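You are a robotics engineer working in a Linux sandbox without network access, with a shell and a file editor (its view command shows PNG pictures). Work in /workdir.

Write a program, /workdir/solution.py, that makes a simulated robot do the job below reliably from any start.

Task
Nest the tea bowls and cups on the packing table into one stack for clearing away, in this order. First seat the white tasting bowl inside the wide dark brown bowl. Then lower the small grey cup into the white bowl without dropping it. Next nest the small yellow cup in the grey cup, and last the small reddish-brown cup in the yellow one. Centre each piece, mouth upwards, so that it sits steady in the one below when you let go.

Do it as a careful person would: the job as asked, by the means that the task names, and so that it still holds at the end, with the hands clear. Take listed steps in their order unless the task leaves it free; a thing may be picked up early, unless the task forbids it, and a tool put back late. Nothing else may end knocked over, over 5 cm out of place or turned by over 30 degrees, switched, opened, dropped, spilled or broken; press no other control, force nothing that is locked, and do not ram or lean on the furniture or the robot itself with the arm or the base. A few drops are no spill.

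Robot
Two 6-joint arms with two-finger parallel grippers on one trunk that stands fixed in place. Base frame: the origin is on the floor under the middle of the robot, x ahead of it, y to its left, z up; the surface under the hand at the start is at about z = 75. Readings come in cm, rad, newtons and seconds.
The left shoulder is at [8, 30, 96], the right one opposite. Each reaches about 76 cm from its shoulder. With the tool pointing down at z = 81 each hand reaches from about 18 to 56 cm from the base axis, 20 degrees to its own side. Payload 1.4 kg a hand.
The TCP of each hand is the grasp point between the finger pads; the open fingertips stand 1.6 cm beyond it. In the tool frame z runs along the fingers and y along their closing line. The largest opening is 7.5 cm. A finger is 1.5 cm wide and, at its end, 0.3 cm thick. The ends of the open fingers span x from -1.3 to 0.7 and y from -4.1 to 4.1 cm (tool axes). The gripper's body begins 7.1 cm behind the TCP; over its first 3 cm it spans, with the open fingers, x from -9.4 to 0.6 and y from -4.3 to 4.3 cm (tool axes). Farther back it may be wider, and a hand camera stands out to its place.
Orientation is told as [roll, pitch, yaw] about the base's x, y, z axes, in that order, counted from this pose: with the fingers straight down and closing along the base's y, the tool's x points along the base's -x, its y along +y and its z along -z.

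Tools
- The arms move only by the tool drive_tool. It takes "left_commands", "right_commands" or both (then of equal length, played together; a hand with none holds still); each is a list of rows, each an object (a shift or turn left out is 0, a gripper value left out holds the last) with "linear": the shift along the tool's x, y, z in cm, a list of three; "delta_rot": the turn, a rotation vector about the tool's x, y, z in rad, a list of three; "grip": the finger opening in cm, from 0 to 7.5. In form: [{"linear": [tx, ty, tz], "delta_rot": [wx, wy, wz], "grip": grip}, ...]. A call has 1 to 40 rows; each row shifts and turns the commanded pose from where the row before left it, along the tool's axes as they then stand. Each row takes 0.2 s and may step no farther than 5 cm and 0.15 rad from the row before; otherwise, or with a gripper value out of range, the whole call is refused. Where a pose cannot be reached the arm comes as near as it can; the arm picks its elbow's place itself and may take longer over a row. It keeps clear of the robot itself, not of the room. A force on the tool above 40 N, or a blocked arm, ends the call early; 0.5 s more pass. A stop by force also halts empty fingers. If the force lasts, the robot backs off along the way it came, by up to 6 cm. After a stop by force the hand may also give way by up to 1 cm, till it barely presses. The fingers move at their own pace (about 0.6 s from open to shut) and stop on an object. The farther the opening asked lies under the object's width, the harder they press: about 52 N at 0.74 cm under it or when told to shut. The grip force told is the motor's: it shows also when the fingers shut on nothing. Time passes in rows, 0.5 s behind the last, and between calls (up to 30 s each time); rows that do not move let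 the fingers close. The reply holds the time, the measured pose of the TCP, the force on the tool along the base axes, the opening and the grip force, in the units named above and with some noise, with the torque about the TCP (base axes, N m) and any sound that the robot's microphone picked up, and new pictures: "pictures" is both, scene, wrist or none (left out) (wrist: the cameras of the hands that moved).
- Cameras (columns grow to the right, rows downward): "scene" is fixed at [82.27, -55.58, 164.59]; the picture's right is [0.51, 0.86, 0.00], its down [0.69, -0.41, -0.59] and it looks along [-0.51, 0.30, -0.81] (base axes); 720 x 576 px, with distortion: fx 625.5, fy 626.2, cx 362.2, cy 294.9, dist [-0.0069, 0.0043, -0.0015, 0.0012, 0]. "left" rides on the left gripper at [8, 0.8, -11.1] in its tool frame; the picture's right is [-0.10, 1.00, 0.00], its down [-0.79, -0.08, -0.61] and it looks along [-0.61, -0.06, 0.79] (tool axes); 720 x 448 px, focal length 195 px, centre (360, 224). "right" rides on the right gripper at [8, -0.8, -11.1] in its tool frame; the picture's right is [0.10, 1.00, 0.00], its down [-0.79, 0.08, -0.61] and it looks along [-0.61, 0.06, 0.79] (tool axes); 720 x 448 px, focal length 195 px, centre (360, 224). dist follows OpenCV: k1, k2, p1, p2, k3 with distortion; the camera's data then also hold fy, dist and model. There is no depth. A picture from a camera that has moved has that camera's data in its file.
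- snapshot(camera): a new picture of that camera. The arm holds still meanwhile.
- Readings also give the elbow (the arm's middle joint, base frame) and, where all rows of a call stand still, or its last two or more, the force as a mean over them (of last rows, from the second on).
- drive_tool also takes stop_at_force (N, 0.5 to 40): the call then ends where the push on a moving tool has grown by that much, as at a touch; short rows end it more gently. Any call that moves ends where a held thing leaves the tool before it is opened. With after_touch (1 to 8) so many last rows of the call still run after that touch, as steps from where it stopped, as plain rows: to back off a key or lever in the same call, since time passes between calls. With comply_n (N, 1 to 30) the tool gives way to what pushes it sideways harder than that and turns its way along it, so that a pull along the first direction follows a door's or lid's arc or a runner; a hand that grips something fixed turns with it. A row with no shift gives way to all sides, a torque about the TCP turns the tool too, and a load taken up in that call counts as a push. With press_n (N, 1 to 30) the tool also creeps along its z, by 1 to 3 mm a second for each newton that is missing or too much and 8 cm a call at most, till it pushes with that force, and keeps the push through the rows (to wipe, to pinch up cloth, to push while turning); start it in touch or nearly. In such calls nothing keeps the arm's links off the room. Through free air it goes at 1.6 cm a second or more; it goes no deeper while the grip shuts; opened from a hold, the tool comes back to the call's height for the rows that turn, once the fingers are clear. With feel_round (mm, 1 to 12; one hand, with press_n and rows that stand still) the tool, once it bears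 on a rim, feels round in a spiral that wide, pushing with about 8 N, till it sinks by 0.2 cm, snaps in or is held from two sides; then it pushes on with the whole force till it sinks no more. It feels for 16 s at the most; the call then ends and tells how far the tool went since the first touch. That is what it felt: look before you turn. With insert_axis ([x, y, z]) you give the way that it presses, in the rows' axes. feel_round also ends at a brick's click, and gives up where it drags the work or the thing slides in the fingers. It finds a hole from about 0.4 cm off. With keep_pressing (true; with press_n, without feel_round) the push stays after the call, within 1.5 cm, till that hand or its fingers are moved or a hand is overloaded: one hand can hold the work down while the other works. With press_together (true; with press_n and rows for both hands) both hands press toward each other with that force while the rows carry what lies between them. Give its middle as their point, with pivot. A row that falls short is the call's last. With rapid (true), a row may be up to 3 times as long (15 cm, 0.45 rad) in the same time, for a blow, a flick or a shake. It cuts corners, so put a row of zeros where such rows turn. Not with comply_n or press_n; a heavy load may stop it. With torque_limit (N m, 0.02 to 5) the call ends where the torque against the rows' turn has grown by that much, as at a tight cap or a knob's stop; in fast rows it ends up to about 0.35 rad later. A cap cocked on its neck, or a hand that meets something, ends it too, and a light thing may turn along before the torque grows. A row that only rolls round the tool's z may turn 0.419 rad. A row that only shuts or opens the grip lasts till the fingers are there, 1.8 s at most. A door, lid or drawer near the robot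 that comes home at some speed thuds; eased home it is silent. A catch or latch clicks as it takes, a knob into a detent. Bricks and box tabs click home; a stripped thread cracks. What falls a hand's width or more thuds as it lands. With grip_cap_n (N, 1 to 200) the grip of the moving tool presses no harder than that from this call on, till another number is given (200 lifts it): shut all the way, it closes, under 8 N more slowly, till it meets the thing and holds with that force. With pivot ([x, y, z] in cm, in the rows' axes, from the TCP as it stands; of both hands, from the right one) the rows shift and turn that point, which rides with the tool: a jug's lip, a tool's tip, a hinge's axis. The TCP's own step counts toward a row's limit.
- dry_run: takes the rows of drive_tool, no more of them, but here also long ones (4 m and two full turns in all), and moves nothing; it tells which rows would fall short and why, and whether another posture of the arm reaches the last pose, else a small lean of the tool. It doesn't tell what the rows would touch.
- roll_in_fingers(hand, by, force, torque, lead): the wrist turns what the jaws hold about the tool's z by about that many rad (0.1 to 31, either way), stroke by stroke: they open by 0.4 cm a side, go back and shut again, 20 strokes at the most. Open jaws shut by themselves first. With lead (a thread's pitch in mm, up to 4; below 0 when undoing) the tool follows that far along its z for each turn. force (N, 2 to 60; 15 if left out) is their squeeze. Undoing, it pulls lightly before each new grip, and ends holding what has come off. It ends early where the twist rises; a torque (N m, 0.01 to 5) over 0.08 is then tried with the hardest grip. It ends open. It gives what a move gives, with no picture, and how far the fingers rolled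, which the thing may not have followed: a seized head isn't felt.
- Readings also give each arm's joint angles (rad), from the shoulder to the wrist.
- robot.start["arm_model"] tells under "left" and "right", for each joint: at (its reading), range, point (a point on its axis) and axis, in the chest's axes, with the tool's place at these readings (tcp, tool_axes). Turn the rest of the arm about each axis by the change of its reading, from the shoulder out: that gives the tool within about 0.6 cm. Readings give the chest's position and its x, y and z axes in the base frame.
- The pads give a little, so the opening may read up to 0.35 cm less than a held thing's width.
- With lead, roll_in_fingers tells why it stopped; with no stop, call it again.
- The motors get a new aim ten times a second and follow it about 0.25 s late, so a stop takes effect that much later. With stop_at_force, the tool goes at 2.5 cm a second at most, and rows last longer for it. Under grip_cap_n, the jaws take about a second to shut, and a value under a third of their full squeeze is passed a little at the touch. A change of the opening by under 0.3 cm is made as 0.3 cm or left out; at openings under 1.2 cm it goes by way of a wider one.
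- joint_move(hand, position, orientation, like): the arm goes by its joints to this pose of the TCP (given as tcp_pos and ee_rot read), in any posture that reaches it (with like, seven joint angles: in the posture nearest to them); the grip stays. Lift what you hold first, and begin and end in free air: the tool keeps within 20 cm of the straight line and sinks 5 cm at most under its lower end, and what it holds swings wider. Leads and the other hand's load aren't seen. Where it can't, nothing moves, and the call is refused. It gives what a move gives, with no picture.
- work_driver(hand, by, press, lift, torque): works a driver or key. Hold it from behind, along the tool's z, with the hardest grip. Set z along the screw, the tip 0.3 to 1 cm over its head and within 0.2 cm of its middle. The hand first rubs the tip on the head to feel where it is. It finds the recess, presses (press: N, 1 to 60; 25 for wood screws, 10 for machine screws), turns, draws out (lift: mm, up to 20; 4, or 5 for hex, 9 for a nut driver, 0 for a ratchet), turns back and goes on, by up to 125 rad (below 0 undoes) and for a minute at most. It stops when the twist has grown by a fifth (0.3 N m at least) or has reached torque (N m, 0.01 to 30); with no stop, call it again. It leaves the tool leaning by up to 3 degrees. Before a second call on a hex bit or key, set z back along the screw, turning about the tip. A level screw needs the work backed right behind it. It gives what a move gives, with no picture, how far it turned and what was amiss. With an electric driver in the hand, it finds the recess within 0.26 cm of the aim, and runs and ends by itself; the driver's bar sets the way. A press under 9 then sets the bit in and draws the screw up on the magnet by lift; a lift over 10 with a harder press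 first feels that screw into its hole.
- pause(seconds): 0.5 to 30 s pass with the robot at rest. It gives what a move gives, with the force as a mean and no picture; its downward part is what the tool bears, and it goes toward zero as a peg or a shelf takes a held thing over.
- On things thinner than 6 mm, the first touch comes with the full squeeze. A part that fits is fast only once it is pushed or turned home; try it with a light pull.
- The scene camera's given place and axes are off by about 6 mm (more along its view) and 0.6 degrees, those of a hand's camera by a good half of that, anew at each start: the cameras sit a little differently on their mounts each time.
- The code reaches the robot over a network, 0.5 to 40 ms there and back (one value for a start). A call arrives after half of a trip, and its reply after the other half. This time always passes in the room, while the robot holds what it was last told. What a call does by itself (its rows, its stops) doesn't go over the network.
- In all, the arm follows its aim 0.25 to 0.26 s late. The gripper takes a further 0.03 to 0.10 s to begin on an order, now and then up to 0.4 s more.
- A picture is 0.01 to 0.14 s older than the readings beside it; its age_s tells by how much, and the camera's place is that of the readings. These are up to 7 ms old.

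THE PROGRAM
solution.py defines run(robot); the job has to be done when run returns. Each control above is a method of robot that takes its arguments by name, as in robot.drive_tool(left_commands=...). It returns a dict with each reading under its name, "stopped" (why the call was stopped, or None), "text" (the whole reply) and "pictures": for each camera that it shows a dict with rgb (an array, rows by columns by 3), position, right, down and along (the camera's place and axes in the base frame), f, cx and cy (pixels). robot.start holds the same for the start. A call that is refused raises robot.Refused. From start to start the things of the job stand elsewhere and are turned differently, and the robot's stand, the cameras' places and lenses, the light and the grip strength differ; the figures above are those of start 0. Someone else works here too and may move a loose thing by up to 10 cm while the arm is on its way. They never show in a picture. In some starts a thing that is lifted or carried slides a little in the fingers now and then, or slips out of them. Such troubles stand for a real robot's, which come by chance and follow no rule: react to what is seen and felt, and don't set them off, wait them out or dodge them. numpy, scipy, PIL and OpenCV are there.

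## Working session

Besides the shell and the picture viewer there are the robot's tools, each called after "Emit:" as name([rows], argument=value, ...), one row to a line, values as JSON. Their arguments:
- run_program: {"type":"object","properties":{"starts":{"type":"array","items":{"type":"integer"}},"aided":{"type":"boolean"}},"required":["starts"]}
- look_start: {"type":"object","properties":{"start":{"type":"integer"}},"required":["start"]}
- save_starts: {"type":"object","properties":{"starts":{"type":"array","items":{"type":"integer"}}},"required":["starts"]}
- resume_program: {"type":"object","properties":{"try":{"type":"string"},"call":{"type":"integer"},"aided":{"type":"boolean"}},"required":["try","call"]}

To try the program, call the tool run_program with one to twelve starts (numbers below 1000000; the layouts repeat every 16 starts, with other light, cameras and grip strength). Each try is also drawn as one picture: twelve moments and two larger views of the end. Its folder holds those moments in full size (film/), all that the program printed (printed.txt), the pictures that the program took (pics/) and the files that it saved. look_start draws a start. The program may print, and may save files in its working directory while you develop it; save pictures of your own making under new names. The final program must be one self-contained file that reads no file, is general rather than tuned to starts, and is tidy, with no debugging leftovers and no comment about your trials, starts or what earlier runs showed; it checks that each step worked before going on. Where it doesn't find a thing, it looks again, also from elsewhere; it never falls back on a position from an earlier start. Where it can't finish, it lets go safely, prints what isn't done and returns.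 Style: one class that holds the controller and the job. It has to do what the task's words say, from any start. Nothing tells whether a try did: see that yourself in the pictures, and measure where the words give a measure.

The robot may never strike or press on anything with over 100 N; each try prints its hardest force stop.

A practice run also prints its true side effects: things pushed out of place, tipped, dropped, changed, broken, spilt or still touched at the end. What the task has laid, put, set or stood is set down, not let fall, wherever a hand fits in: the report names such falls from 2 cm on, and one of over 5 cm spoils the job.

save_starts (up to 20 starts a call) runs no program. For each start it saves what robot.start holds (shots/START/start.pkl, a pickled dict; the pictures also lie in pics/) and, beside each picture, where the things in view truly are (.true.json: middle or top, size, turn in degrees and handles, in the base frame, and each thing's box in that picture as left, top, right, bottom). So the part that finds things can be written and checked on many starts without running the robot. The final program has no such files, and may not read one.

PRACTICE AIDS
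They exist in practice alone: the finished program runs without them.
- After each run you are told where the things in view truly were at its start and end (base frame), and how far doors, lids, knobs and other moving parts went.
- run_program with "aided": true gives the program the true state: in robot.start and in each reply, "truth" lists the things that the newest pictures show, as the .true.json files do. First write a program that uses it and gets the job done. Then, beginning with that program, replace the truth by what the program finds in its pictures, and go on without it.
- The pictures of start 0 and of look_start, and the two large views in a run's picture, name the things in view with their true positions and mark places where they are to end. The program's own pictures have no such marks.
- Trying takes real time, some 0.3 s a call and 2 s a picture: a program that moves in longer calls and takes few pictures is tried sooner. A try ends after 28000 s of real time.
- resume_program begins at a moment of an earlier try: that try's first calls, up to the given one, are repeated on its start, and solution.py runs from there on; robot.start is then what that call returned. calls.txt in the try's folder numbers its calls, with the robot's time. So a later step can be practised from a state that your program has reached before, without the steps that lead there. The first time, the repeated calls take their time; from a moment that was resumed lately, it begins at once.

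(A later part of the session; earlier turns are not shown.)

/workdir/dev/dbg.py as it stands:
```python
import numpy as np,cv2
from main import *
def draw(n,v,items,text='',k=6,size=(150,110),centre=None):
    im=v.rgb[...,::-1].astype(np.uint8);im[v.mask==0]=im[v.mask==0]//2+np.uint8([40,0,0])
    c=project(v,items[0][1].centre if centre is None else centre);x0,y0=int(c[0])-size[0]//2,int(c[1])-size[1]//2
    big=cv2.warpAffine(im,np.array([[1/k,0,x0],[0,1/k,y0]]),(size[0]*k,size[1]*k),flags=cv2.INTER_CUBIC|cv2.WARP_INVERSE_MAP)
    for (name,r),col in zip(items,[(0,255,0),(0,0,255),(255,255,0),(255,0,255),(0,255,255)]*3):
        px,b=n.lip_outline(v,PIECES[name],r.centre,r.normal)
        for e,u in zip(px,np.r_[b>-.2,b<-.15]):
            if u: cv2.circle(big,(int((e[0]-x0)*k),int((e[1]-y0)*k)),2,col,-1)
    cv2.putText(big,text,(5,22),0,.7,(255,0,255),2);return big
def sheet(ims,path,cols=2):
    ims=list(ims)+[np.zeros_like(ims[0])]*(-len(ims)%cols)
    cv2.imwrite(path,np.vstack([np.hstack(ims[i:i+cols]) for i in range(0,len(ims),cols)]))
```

```bash
cd /workdir && sed -n 330,800p dev/main.py; cat dev/trace.py; cat dev/replay.py
```

```text
        agreeing = (weight * (abs(offset - slope @ step) < 0.7)).sum()
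        found, axis = pose(state)
        return SimpleNamespace(centre=found, normal=axis, seen=use.sum() / whole,
                               match=agreeing / max(use.sum(), 1), surprise=state @ prior @ state)

    def rate(self, view, name, rim):
        """Adds to a fitted rim how sure it is the piece's, and its rank among other fits."""
        piece = PIECES[name]
        radii = np.r_[self.lip_rings(piece), piece.radius * np.array([0.55, 0.65, 0.75])]
        pixels = project(view, rim.centre + radii[:, None, None] * spokes(rim.normal, 72))
        seen, tones = sample(view.mask, pixels) > 250, sample(view.tone, pixels)
        rim.quality = rim.rank = 0.0
        if rim.seen > 0.25 and seen[1].sum() > 8 and seen[3:].sum() > 8:
            glaze = (self.tone_error(np.median(tones[1][seen[1]], 0), piece.lip_tone)
                     + self.tone_error(np.median(tones[3:][seen[3:]], 0), piece.inner_tone))
            contrast = self.lip_contrast(name, *sample(view.lab, pixels[:3]))[seen[1]].mean()
            rim.quality = rim.match - 0.03 * glaze
            rim.rank = (rim.quality + 0.5 * contrast) * rim.seen ** 0.3 - 0.01 * rim.surprise
        return rim

    def detect(self, view, name, centre, doubt, normal=UP):
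        """The piece's rim near where it is expected, or None."""
        span, height_doubt = max(doubt[0], 0.5), doubt[1]
        middles = [centre] if span <= 2 else self.candidates(view, name, centre, normal, span)[:4]
        guesses = [centre] if span <= 2 else []
        for middle in middles:
            ray = unit(middle - view.place)
            for height in (0, -height_doubt, height_doubt):
                shifted = middle + height * ray / min(ray @ normal, -0.3)
                guesses += list(self.candidates(view, name, shifted, normal, min(span, 2))[:2])
        rims = [self.rate(view, name, self.fit_rim(view, name, guess, centre, normal, doubt))
                for guess in guesses]
        self.last_rims = rims
        return max((rim for rim in rims if rim.quality > 0.5), key=lambda rim: rim.rank, default=None)

    # ------------------------------------------------------------------ arm

    def read(self, reply):
        self.tcp = np.array(reply["right_tcp_pos"])
        self.tool = Rotation.from_euler("xyz", reply["right_ee_rot"]).as_matrix() @ TOOL_DOWN
        self.joints = np.array(reply["right_joint angles"])
        self.opening = reply["right_opening"]

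    def heading(self, point):
        """The turn about the vertical that takes the arm's plane through a point."""
        x, y = (point - self.joint_points[0])[:2]
        return turn(UP * np.arctan2(y, x))

    def sag_at(self, tcp):
        """The turn from the tool as it reads to the tool as it truly hangs."""
        return turn(self.heading(tcp) @ self.sag)

    def in_room(self, point):
        """Where a point of the tool frame now is."""
        return self.tcp + self.sag_at(self.tcp) @ self.tool @ point

    def forward(self, joints):
        """The TCP, the tool's axes and the Jacobian (turns weighted by a 20 cm lever)."""
        rotation, shift, lines = np.eye(3), np.zeros(3), []
        for axis, point, angle in zip(self.joint_axes, self.joint_points, joints - self.model_joints):
            lines.append((rotation @ axis, rotation @ point + shift))
            step = turn(axis * angle)
            shift, rotation = shift + rotation @ (point - step @ point), rotation @ step
        tcp = rotation @ self.model_tcp + shift
        axes, points = np.array(lines).transpose(1, 0, 2)
        return tcp, rotation @ self.model_tool, np.vstack([np.cross(axes, tcp - points).T, 20 * axes.T])

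    def reaches(self, tcp, tool):
        """Whether the arm gets to a pose with its elbow still bent and its joints off their stops."""
        low, high = (self.joint_ranges + [0.05, -0.05]).T
        low[2] = high[2] = self.model_joints[2]
        low[3] = 0.45
        joints = self.joints
        for _ in range(40):
            place, axes, jacobian = self.forward(joints)
            error = np.r_[tcp - place, 20 * turn_of(tool @ axes.T)]
            if np.linalg.norm(error) < 0.01:
                return True
            step = np.linalg.solve(jacobian.T @ jacobian + 0.2 * np.eye(7), jacobian.T @ error)
            joints = np.clip(joints + step / max(1, abs(step).max() / 0.4), low, high)
        return False

    def carried(self):
        """The point and the axis that are steered, in the tool frame: the load's or the fingers'."""
        if self.load:
            return self.load.centre, self.load.normal
        return FINGERTIPS, np.array([-np.sin(GRIP_LEAN), 0, -np.cos(GRIP_LEAN)])

    def pose_for(self, target, direction=UP):
        """The pose that puts what is steered on a target, leaning outward if reach asks for it."""
        point, axis = self.carried()
        heading = self.heading(target)
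        wanted = align(heading @ TOOL_DOWN @ axis, direction) @ heading @ TOOL_DOWN
        for lean in np.arange(0, MAX_LEAN, 0.015):
            tool = turn(-lean * heading[:, 1]) @ wanted
            tcp = target - tool @ point
            pose = tcp, self.sag_at(tcp).T @ tool
            if self.reaches(*pose) and tilt(-tool[:, 2]) < MAX_LEAN + tilt(direction):
                return pose
        raise RuntimeError("the place is out of the arm's reach")

    def drive(self, tcp, tool, pace, grip=None):
        """Takes the aim straight to a pose at up to pace cm a row, gently at both ends."""
        start, axes = self.aim
        shift, twist = tcp - start, turn_of(axes.T @ tool)
        length = max(np.linalg.norm(shift), np.linalg.norm(twist) * pace / 0.1, 1e-6)
        count = 1
        while True:
            ramp = np.minimum(0.5 * 2.0 ** np.arange(count), 0.15 * 2.5 ** np.arange(count)[::-1])
            shares = np.minimum(ramp, pace)
            if shares.sum() >= length:
                break
            count += 1
        shares /= shares.sum()
        rows = [{"linear": ((axes @ turn(twist * done)).T @ shift * share).tolist(),
                 "delta_rot": (twist * share).tolist()}
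                for share, done in zip(shares, np.cumsum(shares) - shares)]
        if grip is not None:
            rows[0]["grip"] = grip
        for first in range(0, count, 40):
            reply = self.robot.drive_tool(right_commands=rows[first:first + 40])
            self.read(reply)
            if reply["stopped"] or any("out of reach" in key for key in reply):
                self.aim = self.tcp, self.tool
                return False
        self.aim = tcp, tool
        return True

    def set_grip(self, opening):
        self.read(self.robot.drive_tool(right_commands=[{"grip": opening}]))

    def lower(self, target, direction=UP, pace=1.0):
        """Goes down to a target; the aim keeps its lead over the soft joints, so it gets there."""
        tcp, tool = self.pose_for(target, direction)
        return self.drive(tcp + self.aim[0] - self.tcp, tool @ self.tool.T @ self.aim[1], pace)

    def travel_height(self):
        """The height of what is steered at which it clears the things on the table."""
        return CLEAR_Z + (PIECES[self.load.name].height if self.load else 1.5)

    def rise(self):
        point = self.in_room(self.carried()[0])
        if point[2] > self.travel_height() - 0.8:
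            return True
        return self.drive(*self.pose_for(np.r_[point[:2], self.travel_height()]), 1.2)

    def travel(self, place, grip=None):
        """Goes up, then across to above a place."""
        pose = self.pose_for(np.r_[place[:2], self.travel_height()])
        return self.rise() and self.drive(*pose, 2.0 if self.load else 3.0, grip)

    # ------------------------------------------------------------------ finding the pieces

    @staticmethod
    def rim_height(name):
        """The height of a piece's rim when it stands on the table."""
        return TABLE_Z + PIECES[name].height - PIECES[name].lip

    def sweep(self, view, name):
        """Looks for a piece all over the table in one view and notes where it is."""
        heights = [self.rims[name].centre[2]] if name in self.rims else []
        if not heights or (name not in self.nested and abs(heights[0] - self.rim_height(name)) > 0.6):
            heights.append(self.rim_height(name))
        for height in heights:
            rim = self.detect(view, name, np.r_[WORK_MIDDLE, height], (WORK_SPAN, 0.5, 0.04))
            if rim:
                self.rims[name] = SimpleNamespace(centre=np.r_[rim.centre[:2], height], normal=UP)
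                return True
        return False

    def search(self, name):
        """Looks for a piece with both cameras, from here and then from other places."""
        for offset in (None, (-6, -14), (-6, 14), (4, 0), (-12, 0)):
            if offset:
                self.travel(np.r_[WORK_MIDDLE + offset, 0])
            view = self.look()
            if self.load:
                self.hide_load(view)
            if self.sweep(view, name) or self.sweep(self.scene_view(self.snapshot("scene")), name):
                return
        raise RuntimeError(f"the {PIECES[name].label} is not to be seen")

    def measure(self, view, name, span, height_doubt):
        """Measures a piece near where it was last seen; one on the table also shows the arm's sag."""
        last = self.rims[name]
        level = last.normal[2] == 1 and abs(last.centre[2] - self.rim_height(name)) < 0.7
        level = level and name not in self.nested[1:]
        doubt = span, height_doubt, self.sag_doubt if level else 0.03
        rim = self.detect(view, name, last.centre, doubt, last.normal)
        if rim and level:
            righting = align(rim.normal, UP)
            self.sag = self.sag + self.heading(view.tcp).T @ turn_of(righting)
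            self.sag_doubt = max(self.sag_doubt / 4, 0.012)
            rim.centre, rim.normal = view.tcp + righting @ (rim.centre - view.tcp), UP
        if rim:
            self.rims[name] = rim
        return rim

    def hide_load(self, view):
        piece = PIECES[self.load.name]
        outer = piece.radius + piece.lip
        profile = [(outer, piece.lip), (outer, -piece.lip), (0.9 * outer, -0.45 * piece.height),
                   (0.72 * outer, -0.75 * piece.height), (piece.foot, piece.lip - piece.height)]
        body = np.vstack([self.load.centre + radius * spokes(self.load.normal, 24)
                          + height * self.load.normal for radius, height in profile])
        self.hide(view, view.tcp + body @ view.tool.T)

    def holding(self):
        """Whether the spread fingers still bear on a wall; the load is forgotten if not."""
        if self.load:
            narrow, wide = PIECES[self.load.name].holds
            if not narrow < self.opening < wide:
                self.rims[self.load.name] = SimpleNamespace(
                    centre=np.r_[self.in_room(self.load.centre)[:2], self.rim_height(self.load.name)],
                    normal=UP)
                self.load = None
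        return self.load is not None

    def look_past_load(self):
        """A view for the piece beneath, after measuring in it how the load sits on the fingers."""
        view, load = self.look(), self.load
        depth = (load.centre - FINGERTIPS) @ load.normal
        expected = view.tcp + view.tool @ (FINGERTIPS + depth * load.normal)
        rim = self.detect(view, load.name, expected, (0.12, 0.4, 0.08), view.tool @ load.normal)
        if rim:
            load.centre, load.normal = view.tool.T @ (rim.centre - view.tcp), view.tool.T @ rim.normal
        self.hide_load(view)
        return view

    # ------------------------------------------------------------------ the job

    def prepare(self):
        """Finds the pieces and calibrates the hand camera on the way to the first of them."""
        pictures = self.robot.start["pictures"]
        scene = self.scene_view(pictures["scene"])
        for name in ORDER:
            self.sweep(scene, name)
        first = self.rims[ORDER[1]].centre if ORDER[1] in self.rims else np.r_[WORK_MIDDLE, 0]
        shots = [pictures["right"]]
        self.drive(*self.pose_for(np.r_[(first + self.tcp)[:2] / 2, CLEAR_Z + 8]), 3.0)
        shots.append(self.snapshot("right"))
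        self.travel(first)
        self.calibrate(shots + [self.snapshot("right")])

    def pick(self, name):
        """One try at taking a piece from inside and lifting it."""
        piece = PIECES[name]
        if name not in self.rims:
            self.search(name)
        self.travel(self.rims[name].centre, piece.enter)
        view = self.look()
        rim = self.measure(view, name, 5.0, 0.5)
        if not rim:
            self.sweep(view, name) or self.search(name)
            return False
        if apart(rim.centre, self.in_room(FINGERTIPS)) > 1.5:
            self.travel(rim.centre)
        if not self.lower(rim.centre + rim.normal * (piece.lip + 1.2), rim.normal, 1.5):
            return False
        rim = self.measure(self.look(), name, 1.0, 0.2)
        if not rim or apart(rim.centre, self.in_room(FINGERTIPS)) > 1.5:
            return False
        inside = rim.centre + rim.normal * (piece.lip - piece.depth)
        if not self.lower(inside, rim.normal, 0.6):
            return False
        for _ in range(2):
            error = inside - self.in_room(FINGERTIPS)
            if np.linalg.norm(error) > 0.25:
                self.lower(inside, rim.normal, 0.3)
        if np.linalg.norm(inside - self.in_room(FINGERTIPS)) > 0.6:
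            return False
        self.set_grip(piece.spread)
        tool = self.sag_at(self.tcp) @ self.tool
        self.load = SimpleNamespace(name=name, centre=tool.T @ (rim.centre - self.tcp),
                                    normal=tool.T @ rim.normal)
        if self.holding():
            self.rise()
        if not self.holding():
            self.set_grip(piece.enter)
        return self.holding()

    def set_down(self, seat):
        """Lowers the load's rim to about seat, then on until the piece is borne from below."""
        if not self.lower(seat + UP * 0.6, pace=0.6):
            return False
        lead = self.tcp[2] - self.aim[0][2]
        while self.holding():
            height = self.in_room(self.load.centre)[2] - seat[2]
            if self.tcp[2] - self.aim[0][2] > max(lead, 0.2) + 0.35 or height < -1.0:
                return True
            if not self.drive(self.aim[0] - UP * 0.3, self.aim[1], 0.2):
                return False
        return False

    def place(self, name, base):
        """One try at lowering the held piece into the one beneath and letting go."""
        piece = PIECES[name]
        if base not in self.rims:
            self.search(base)
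        if not self.travel(self.rims[base].centre) or not self.holding():
            return False
        view = self.look_past_load()
        below = self.measure(view, base, 5.0 if base == "brown" else 2.0, 0.3)
        if not below:
            self.sweep(view, base) or self.search(base)
            return False
        if apart(below.centre, self.in_room(self.load.centre)) > 1.5:
            self.travel(below.centre)
            return False
        hang = piece.height - piece.lip
        for foot in (1.2, -0.8 if piece.seat > 3 else None):
            if foot is None:
                continue
            if not self.lower(below.centre + UP * (hang + foot)) or not self.holding():
                return False
            below = self.measure(self.look_past_load(), base, 1.0, 0.15)
            if not below or apart(below.centre, self.in_room(self.load.centre)) > 1.2:
                return False
        if not self.set_down(below.centre + UP * (hang - piece.seat)):
            return False
        self.let_go()
        return True

    def let_go(self):
        name, centre = self.load.name, self.in_room(self.load.centre)
        self.rims[name] = SimpleNamespace(centre=centre, normal=UP)
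        self.load = None
        self.set_grip(PIECES[name].enter)
        self.drive(self.aim[0] + UP * 3.0, self.aim[1], 0.8)
        self.rise()

    def seated(self, name, base):
        """Whether a piece sits centred, level and at the right depth in the one beneath."""
        piece, below = PIECES[name], self.rims[base]
        rim = self.detect(self.look(), name, self.rims[name].centre, (1.5, 0.4, 0.1))
        if not rim:
            return False
        self.rims[name] = rim
        off, slant = apart(rim.centre, below.centre), np.degrees(tilt(rim.normal))
        proud = rim.centre[2] - below.centre[2] - (piece.height - piece.lip - piece.seat)
        print(f"{piece.label} in {PIECES[base].label}: {off:.1f} cm off centre, "
              f"{proud:+.1f} cm above its seat, tilted {slant:.0f} degrees")
        return off < 0.7 and abs(proud) < 0.6 and slant < 7

    def nest(self, name, base):
        for _ in range(12):
            if not self.holding() and not self.pick(name):
                continue
            if self.place(name, base) and self.seated(name, base):
                self.nested.append(name)
                return
        raise RuntimeError(f"the {PIECES[name].label} could not be seated")

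    def run(self):
        try:
            self.prepare()
            for base, name in zip(ORDER, ORDER[1:]):
                self.nest(name, base)
        except (RuntimeError, self.robot.Refused) as trouble:
            left = ", ".join(PIECES[name].label for name in ORDER if name not in self.nested)
            print(f"Stopped: {trouble}. Not nested: {left}.")
        self.rise()
        self.drive(*self.pose_for(np.r_[WORK_MIDDLE - [15, 0], CLEAR_Z + 12]), 3.0)


def run(robot):
    Nester(robot).run()


# ---- DEV TRACE ----
import pickle
np.set_printoptions(precision=2, suppress=True, linewidth=200)
class Traced(Nester):
    def __init__(s, robot):
        s.t=0; s.F=None; s.log=[]; s.truth=None; super().__init__(robot)
    def read(s, r):
        super().read(r); s.t=r['clock']; s.F=np.array(r['right_contact_force'])
        if r.get('stopped'): print('   !!STOPPED', r['stopped'])
        for k in r:
            if 'sound' in k or 'reach' in k or 'heard' in k: print('   !!',k,r[k])
    def snapshot(s, camera):
        r=s.robot.snapshot(camera=camera); s.truth=r.get('truth')
        if s.truth: print('   TRUE',[(t['name'][:5],t['centre'],t['tilt']) for t in s.truth if t['name'] in('slop bowl','tasting bowl','tea cup')])
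        return r['pictures'][camera]
    def drive(s, tcp, tool, pace, grip=None):
        ok=super().drive(tcp,tool,pace,grip)
        print(f'  t={s.t:.1f} pt={s.in_room(s.carried()[0])} lag={s.tcp-s.aim[0]} lean={np.degrees(tilt(-(s.sag_at(s.tcp)@s.tool)[:,2])):.0f} F={s.F} op={s.opening}')
        return ok
    def lower(s, target, *a, **k):
        ok=super().lower(target,*a,**k); print('      err',s.in_room(s.carried()[0])-target); return ok
    def set_grip(s, o, *a, **k):
        super().set_grip(o,*a,**k); print(f'  t={s.t:.1f} grip {o} -> {s.opening} pt={s.in_room(s.carried()[0])}')
    def calibrate(s, p):
        r=super().calibrate(p); print('mount',s.mount-s.mount_told,r); return r
    def detect(s, view, name, centre, doubt, normal=UP):
        rim=super().detect(view,name,centre,doubt,normal)
        if hasattr(view,'tcp') or s.t>0:
            v={k:x for k,x in vars(view).items() if k not in('lab','tone','rgb')}; v['mask']=cv2.imencode('.png',view.mask)[1]
            v['rgb']=cv2.imencode('.png',view.rgb.astype(np.uint8))[1]
            s.log.append((s.t,v,name,centre,doubt,normal,rim and dict(vars(rim)),s.truth))
        if rim:
            h=f' tool={view.tool.T@(rim.centre-view.tcp)}' if hasattr(view,'tcp') and s.load and s.load.name==name else ''
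            print(f'   #{len(s.log)-1} see {name} {rim.centre} d={rim.centre-centre if doubt[0]<9 else ""} n={np.degrees(rim.normal[:2]).round(1)} q={rim.quality:.2f} seen={rim.seen:.2f}{h} sag={np.degrees(s.sag[:2]).round(1)}')
        else: print(f'   #{len(s.log)-1} NONE {name} {centre} {doubt}',[(round(float(r.match),2),round(float(r.quality),2),round(float(r.seen),2)) for r in s.last_rims][:4])
        return rim
    def pick(s, *a): print('PICK',a); return super().pick(*a)
    def place(s, *a): print('PLACE',a); return super().place(*a)
def run(robot):
    s=Traced(robot)
    try: s.run()
    finally: pickle.dump(s.log,open('log.pkl','wb'))
import sys,pickle,glob
sys.path.insert(0,'dev')
from dbg import *
from types import SimpleNamespace as NS
np.set_printoptions(precision=2,suppress=True,linewidth=200)
n=Nester.__new__(Nester)
def load(run):
    for k,(t,v,name,centre,doubt,normal,rim,truth) in enumerate(pickle.load(open(f'runs/{run}/log.pkl','rb'))):
        rgb=cv2.imdecode(v['rgb'],-1);pic=dict(rgb=rgb,f=v['focal'][0],fy=v['focal'][1],cx=v['middle'][0],cy=v['middle'][1],dist=v['dist'])
        w=n.make_view(pic,v['place'],v['axes']);w.mask=cv2.imdecode(v['mask'],-1)
        if 'tcp' in v: w.tcp,w.tool=v['tcp'],v['tool']
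        t0=w.tone[100,100].copy();n.balance(w);w.table=t0-w.tone[100,100]
        yield k,t,w,name,centre,doubt,normal,rim and NS(**rim),truth
def tones(w,name,rim):
    piece=PIECES[name];radii=piece.radius*np.array([1,.55,.65,.75])
    px=project(w,rim.centre+radii[:,None,None]*spokes(rim.normal,72));seen=sample(w.mask,px)>250;t=sample(w.tone,px)
    return np.median(t[0][seen[0]],0)-piece.lip_tone,np.median(t[1:][seen[1:]],0)-piece.inner_tone
if __name__=='__main__':
    for run in sys.argv[1:]:
        for k,t,w,name,centre,doubt,normal,old,truth in load(run):
            rim=n.detect(w,name,centre,doubt,normal);b=rim or max(n.last_rims,key=lambda r:r.rank,default=None)
            if b is None or b.quality==0: print(k,name,'none');continue
            print(k,name,'OK' if rim else 'NO',f'm={b.match:.2f} q={b.quality:.2f} seen={b.seen:.2f} table={w.table}',*tones(w,name,b), (b.centre-old.centre) if old else '')
```

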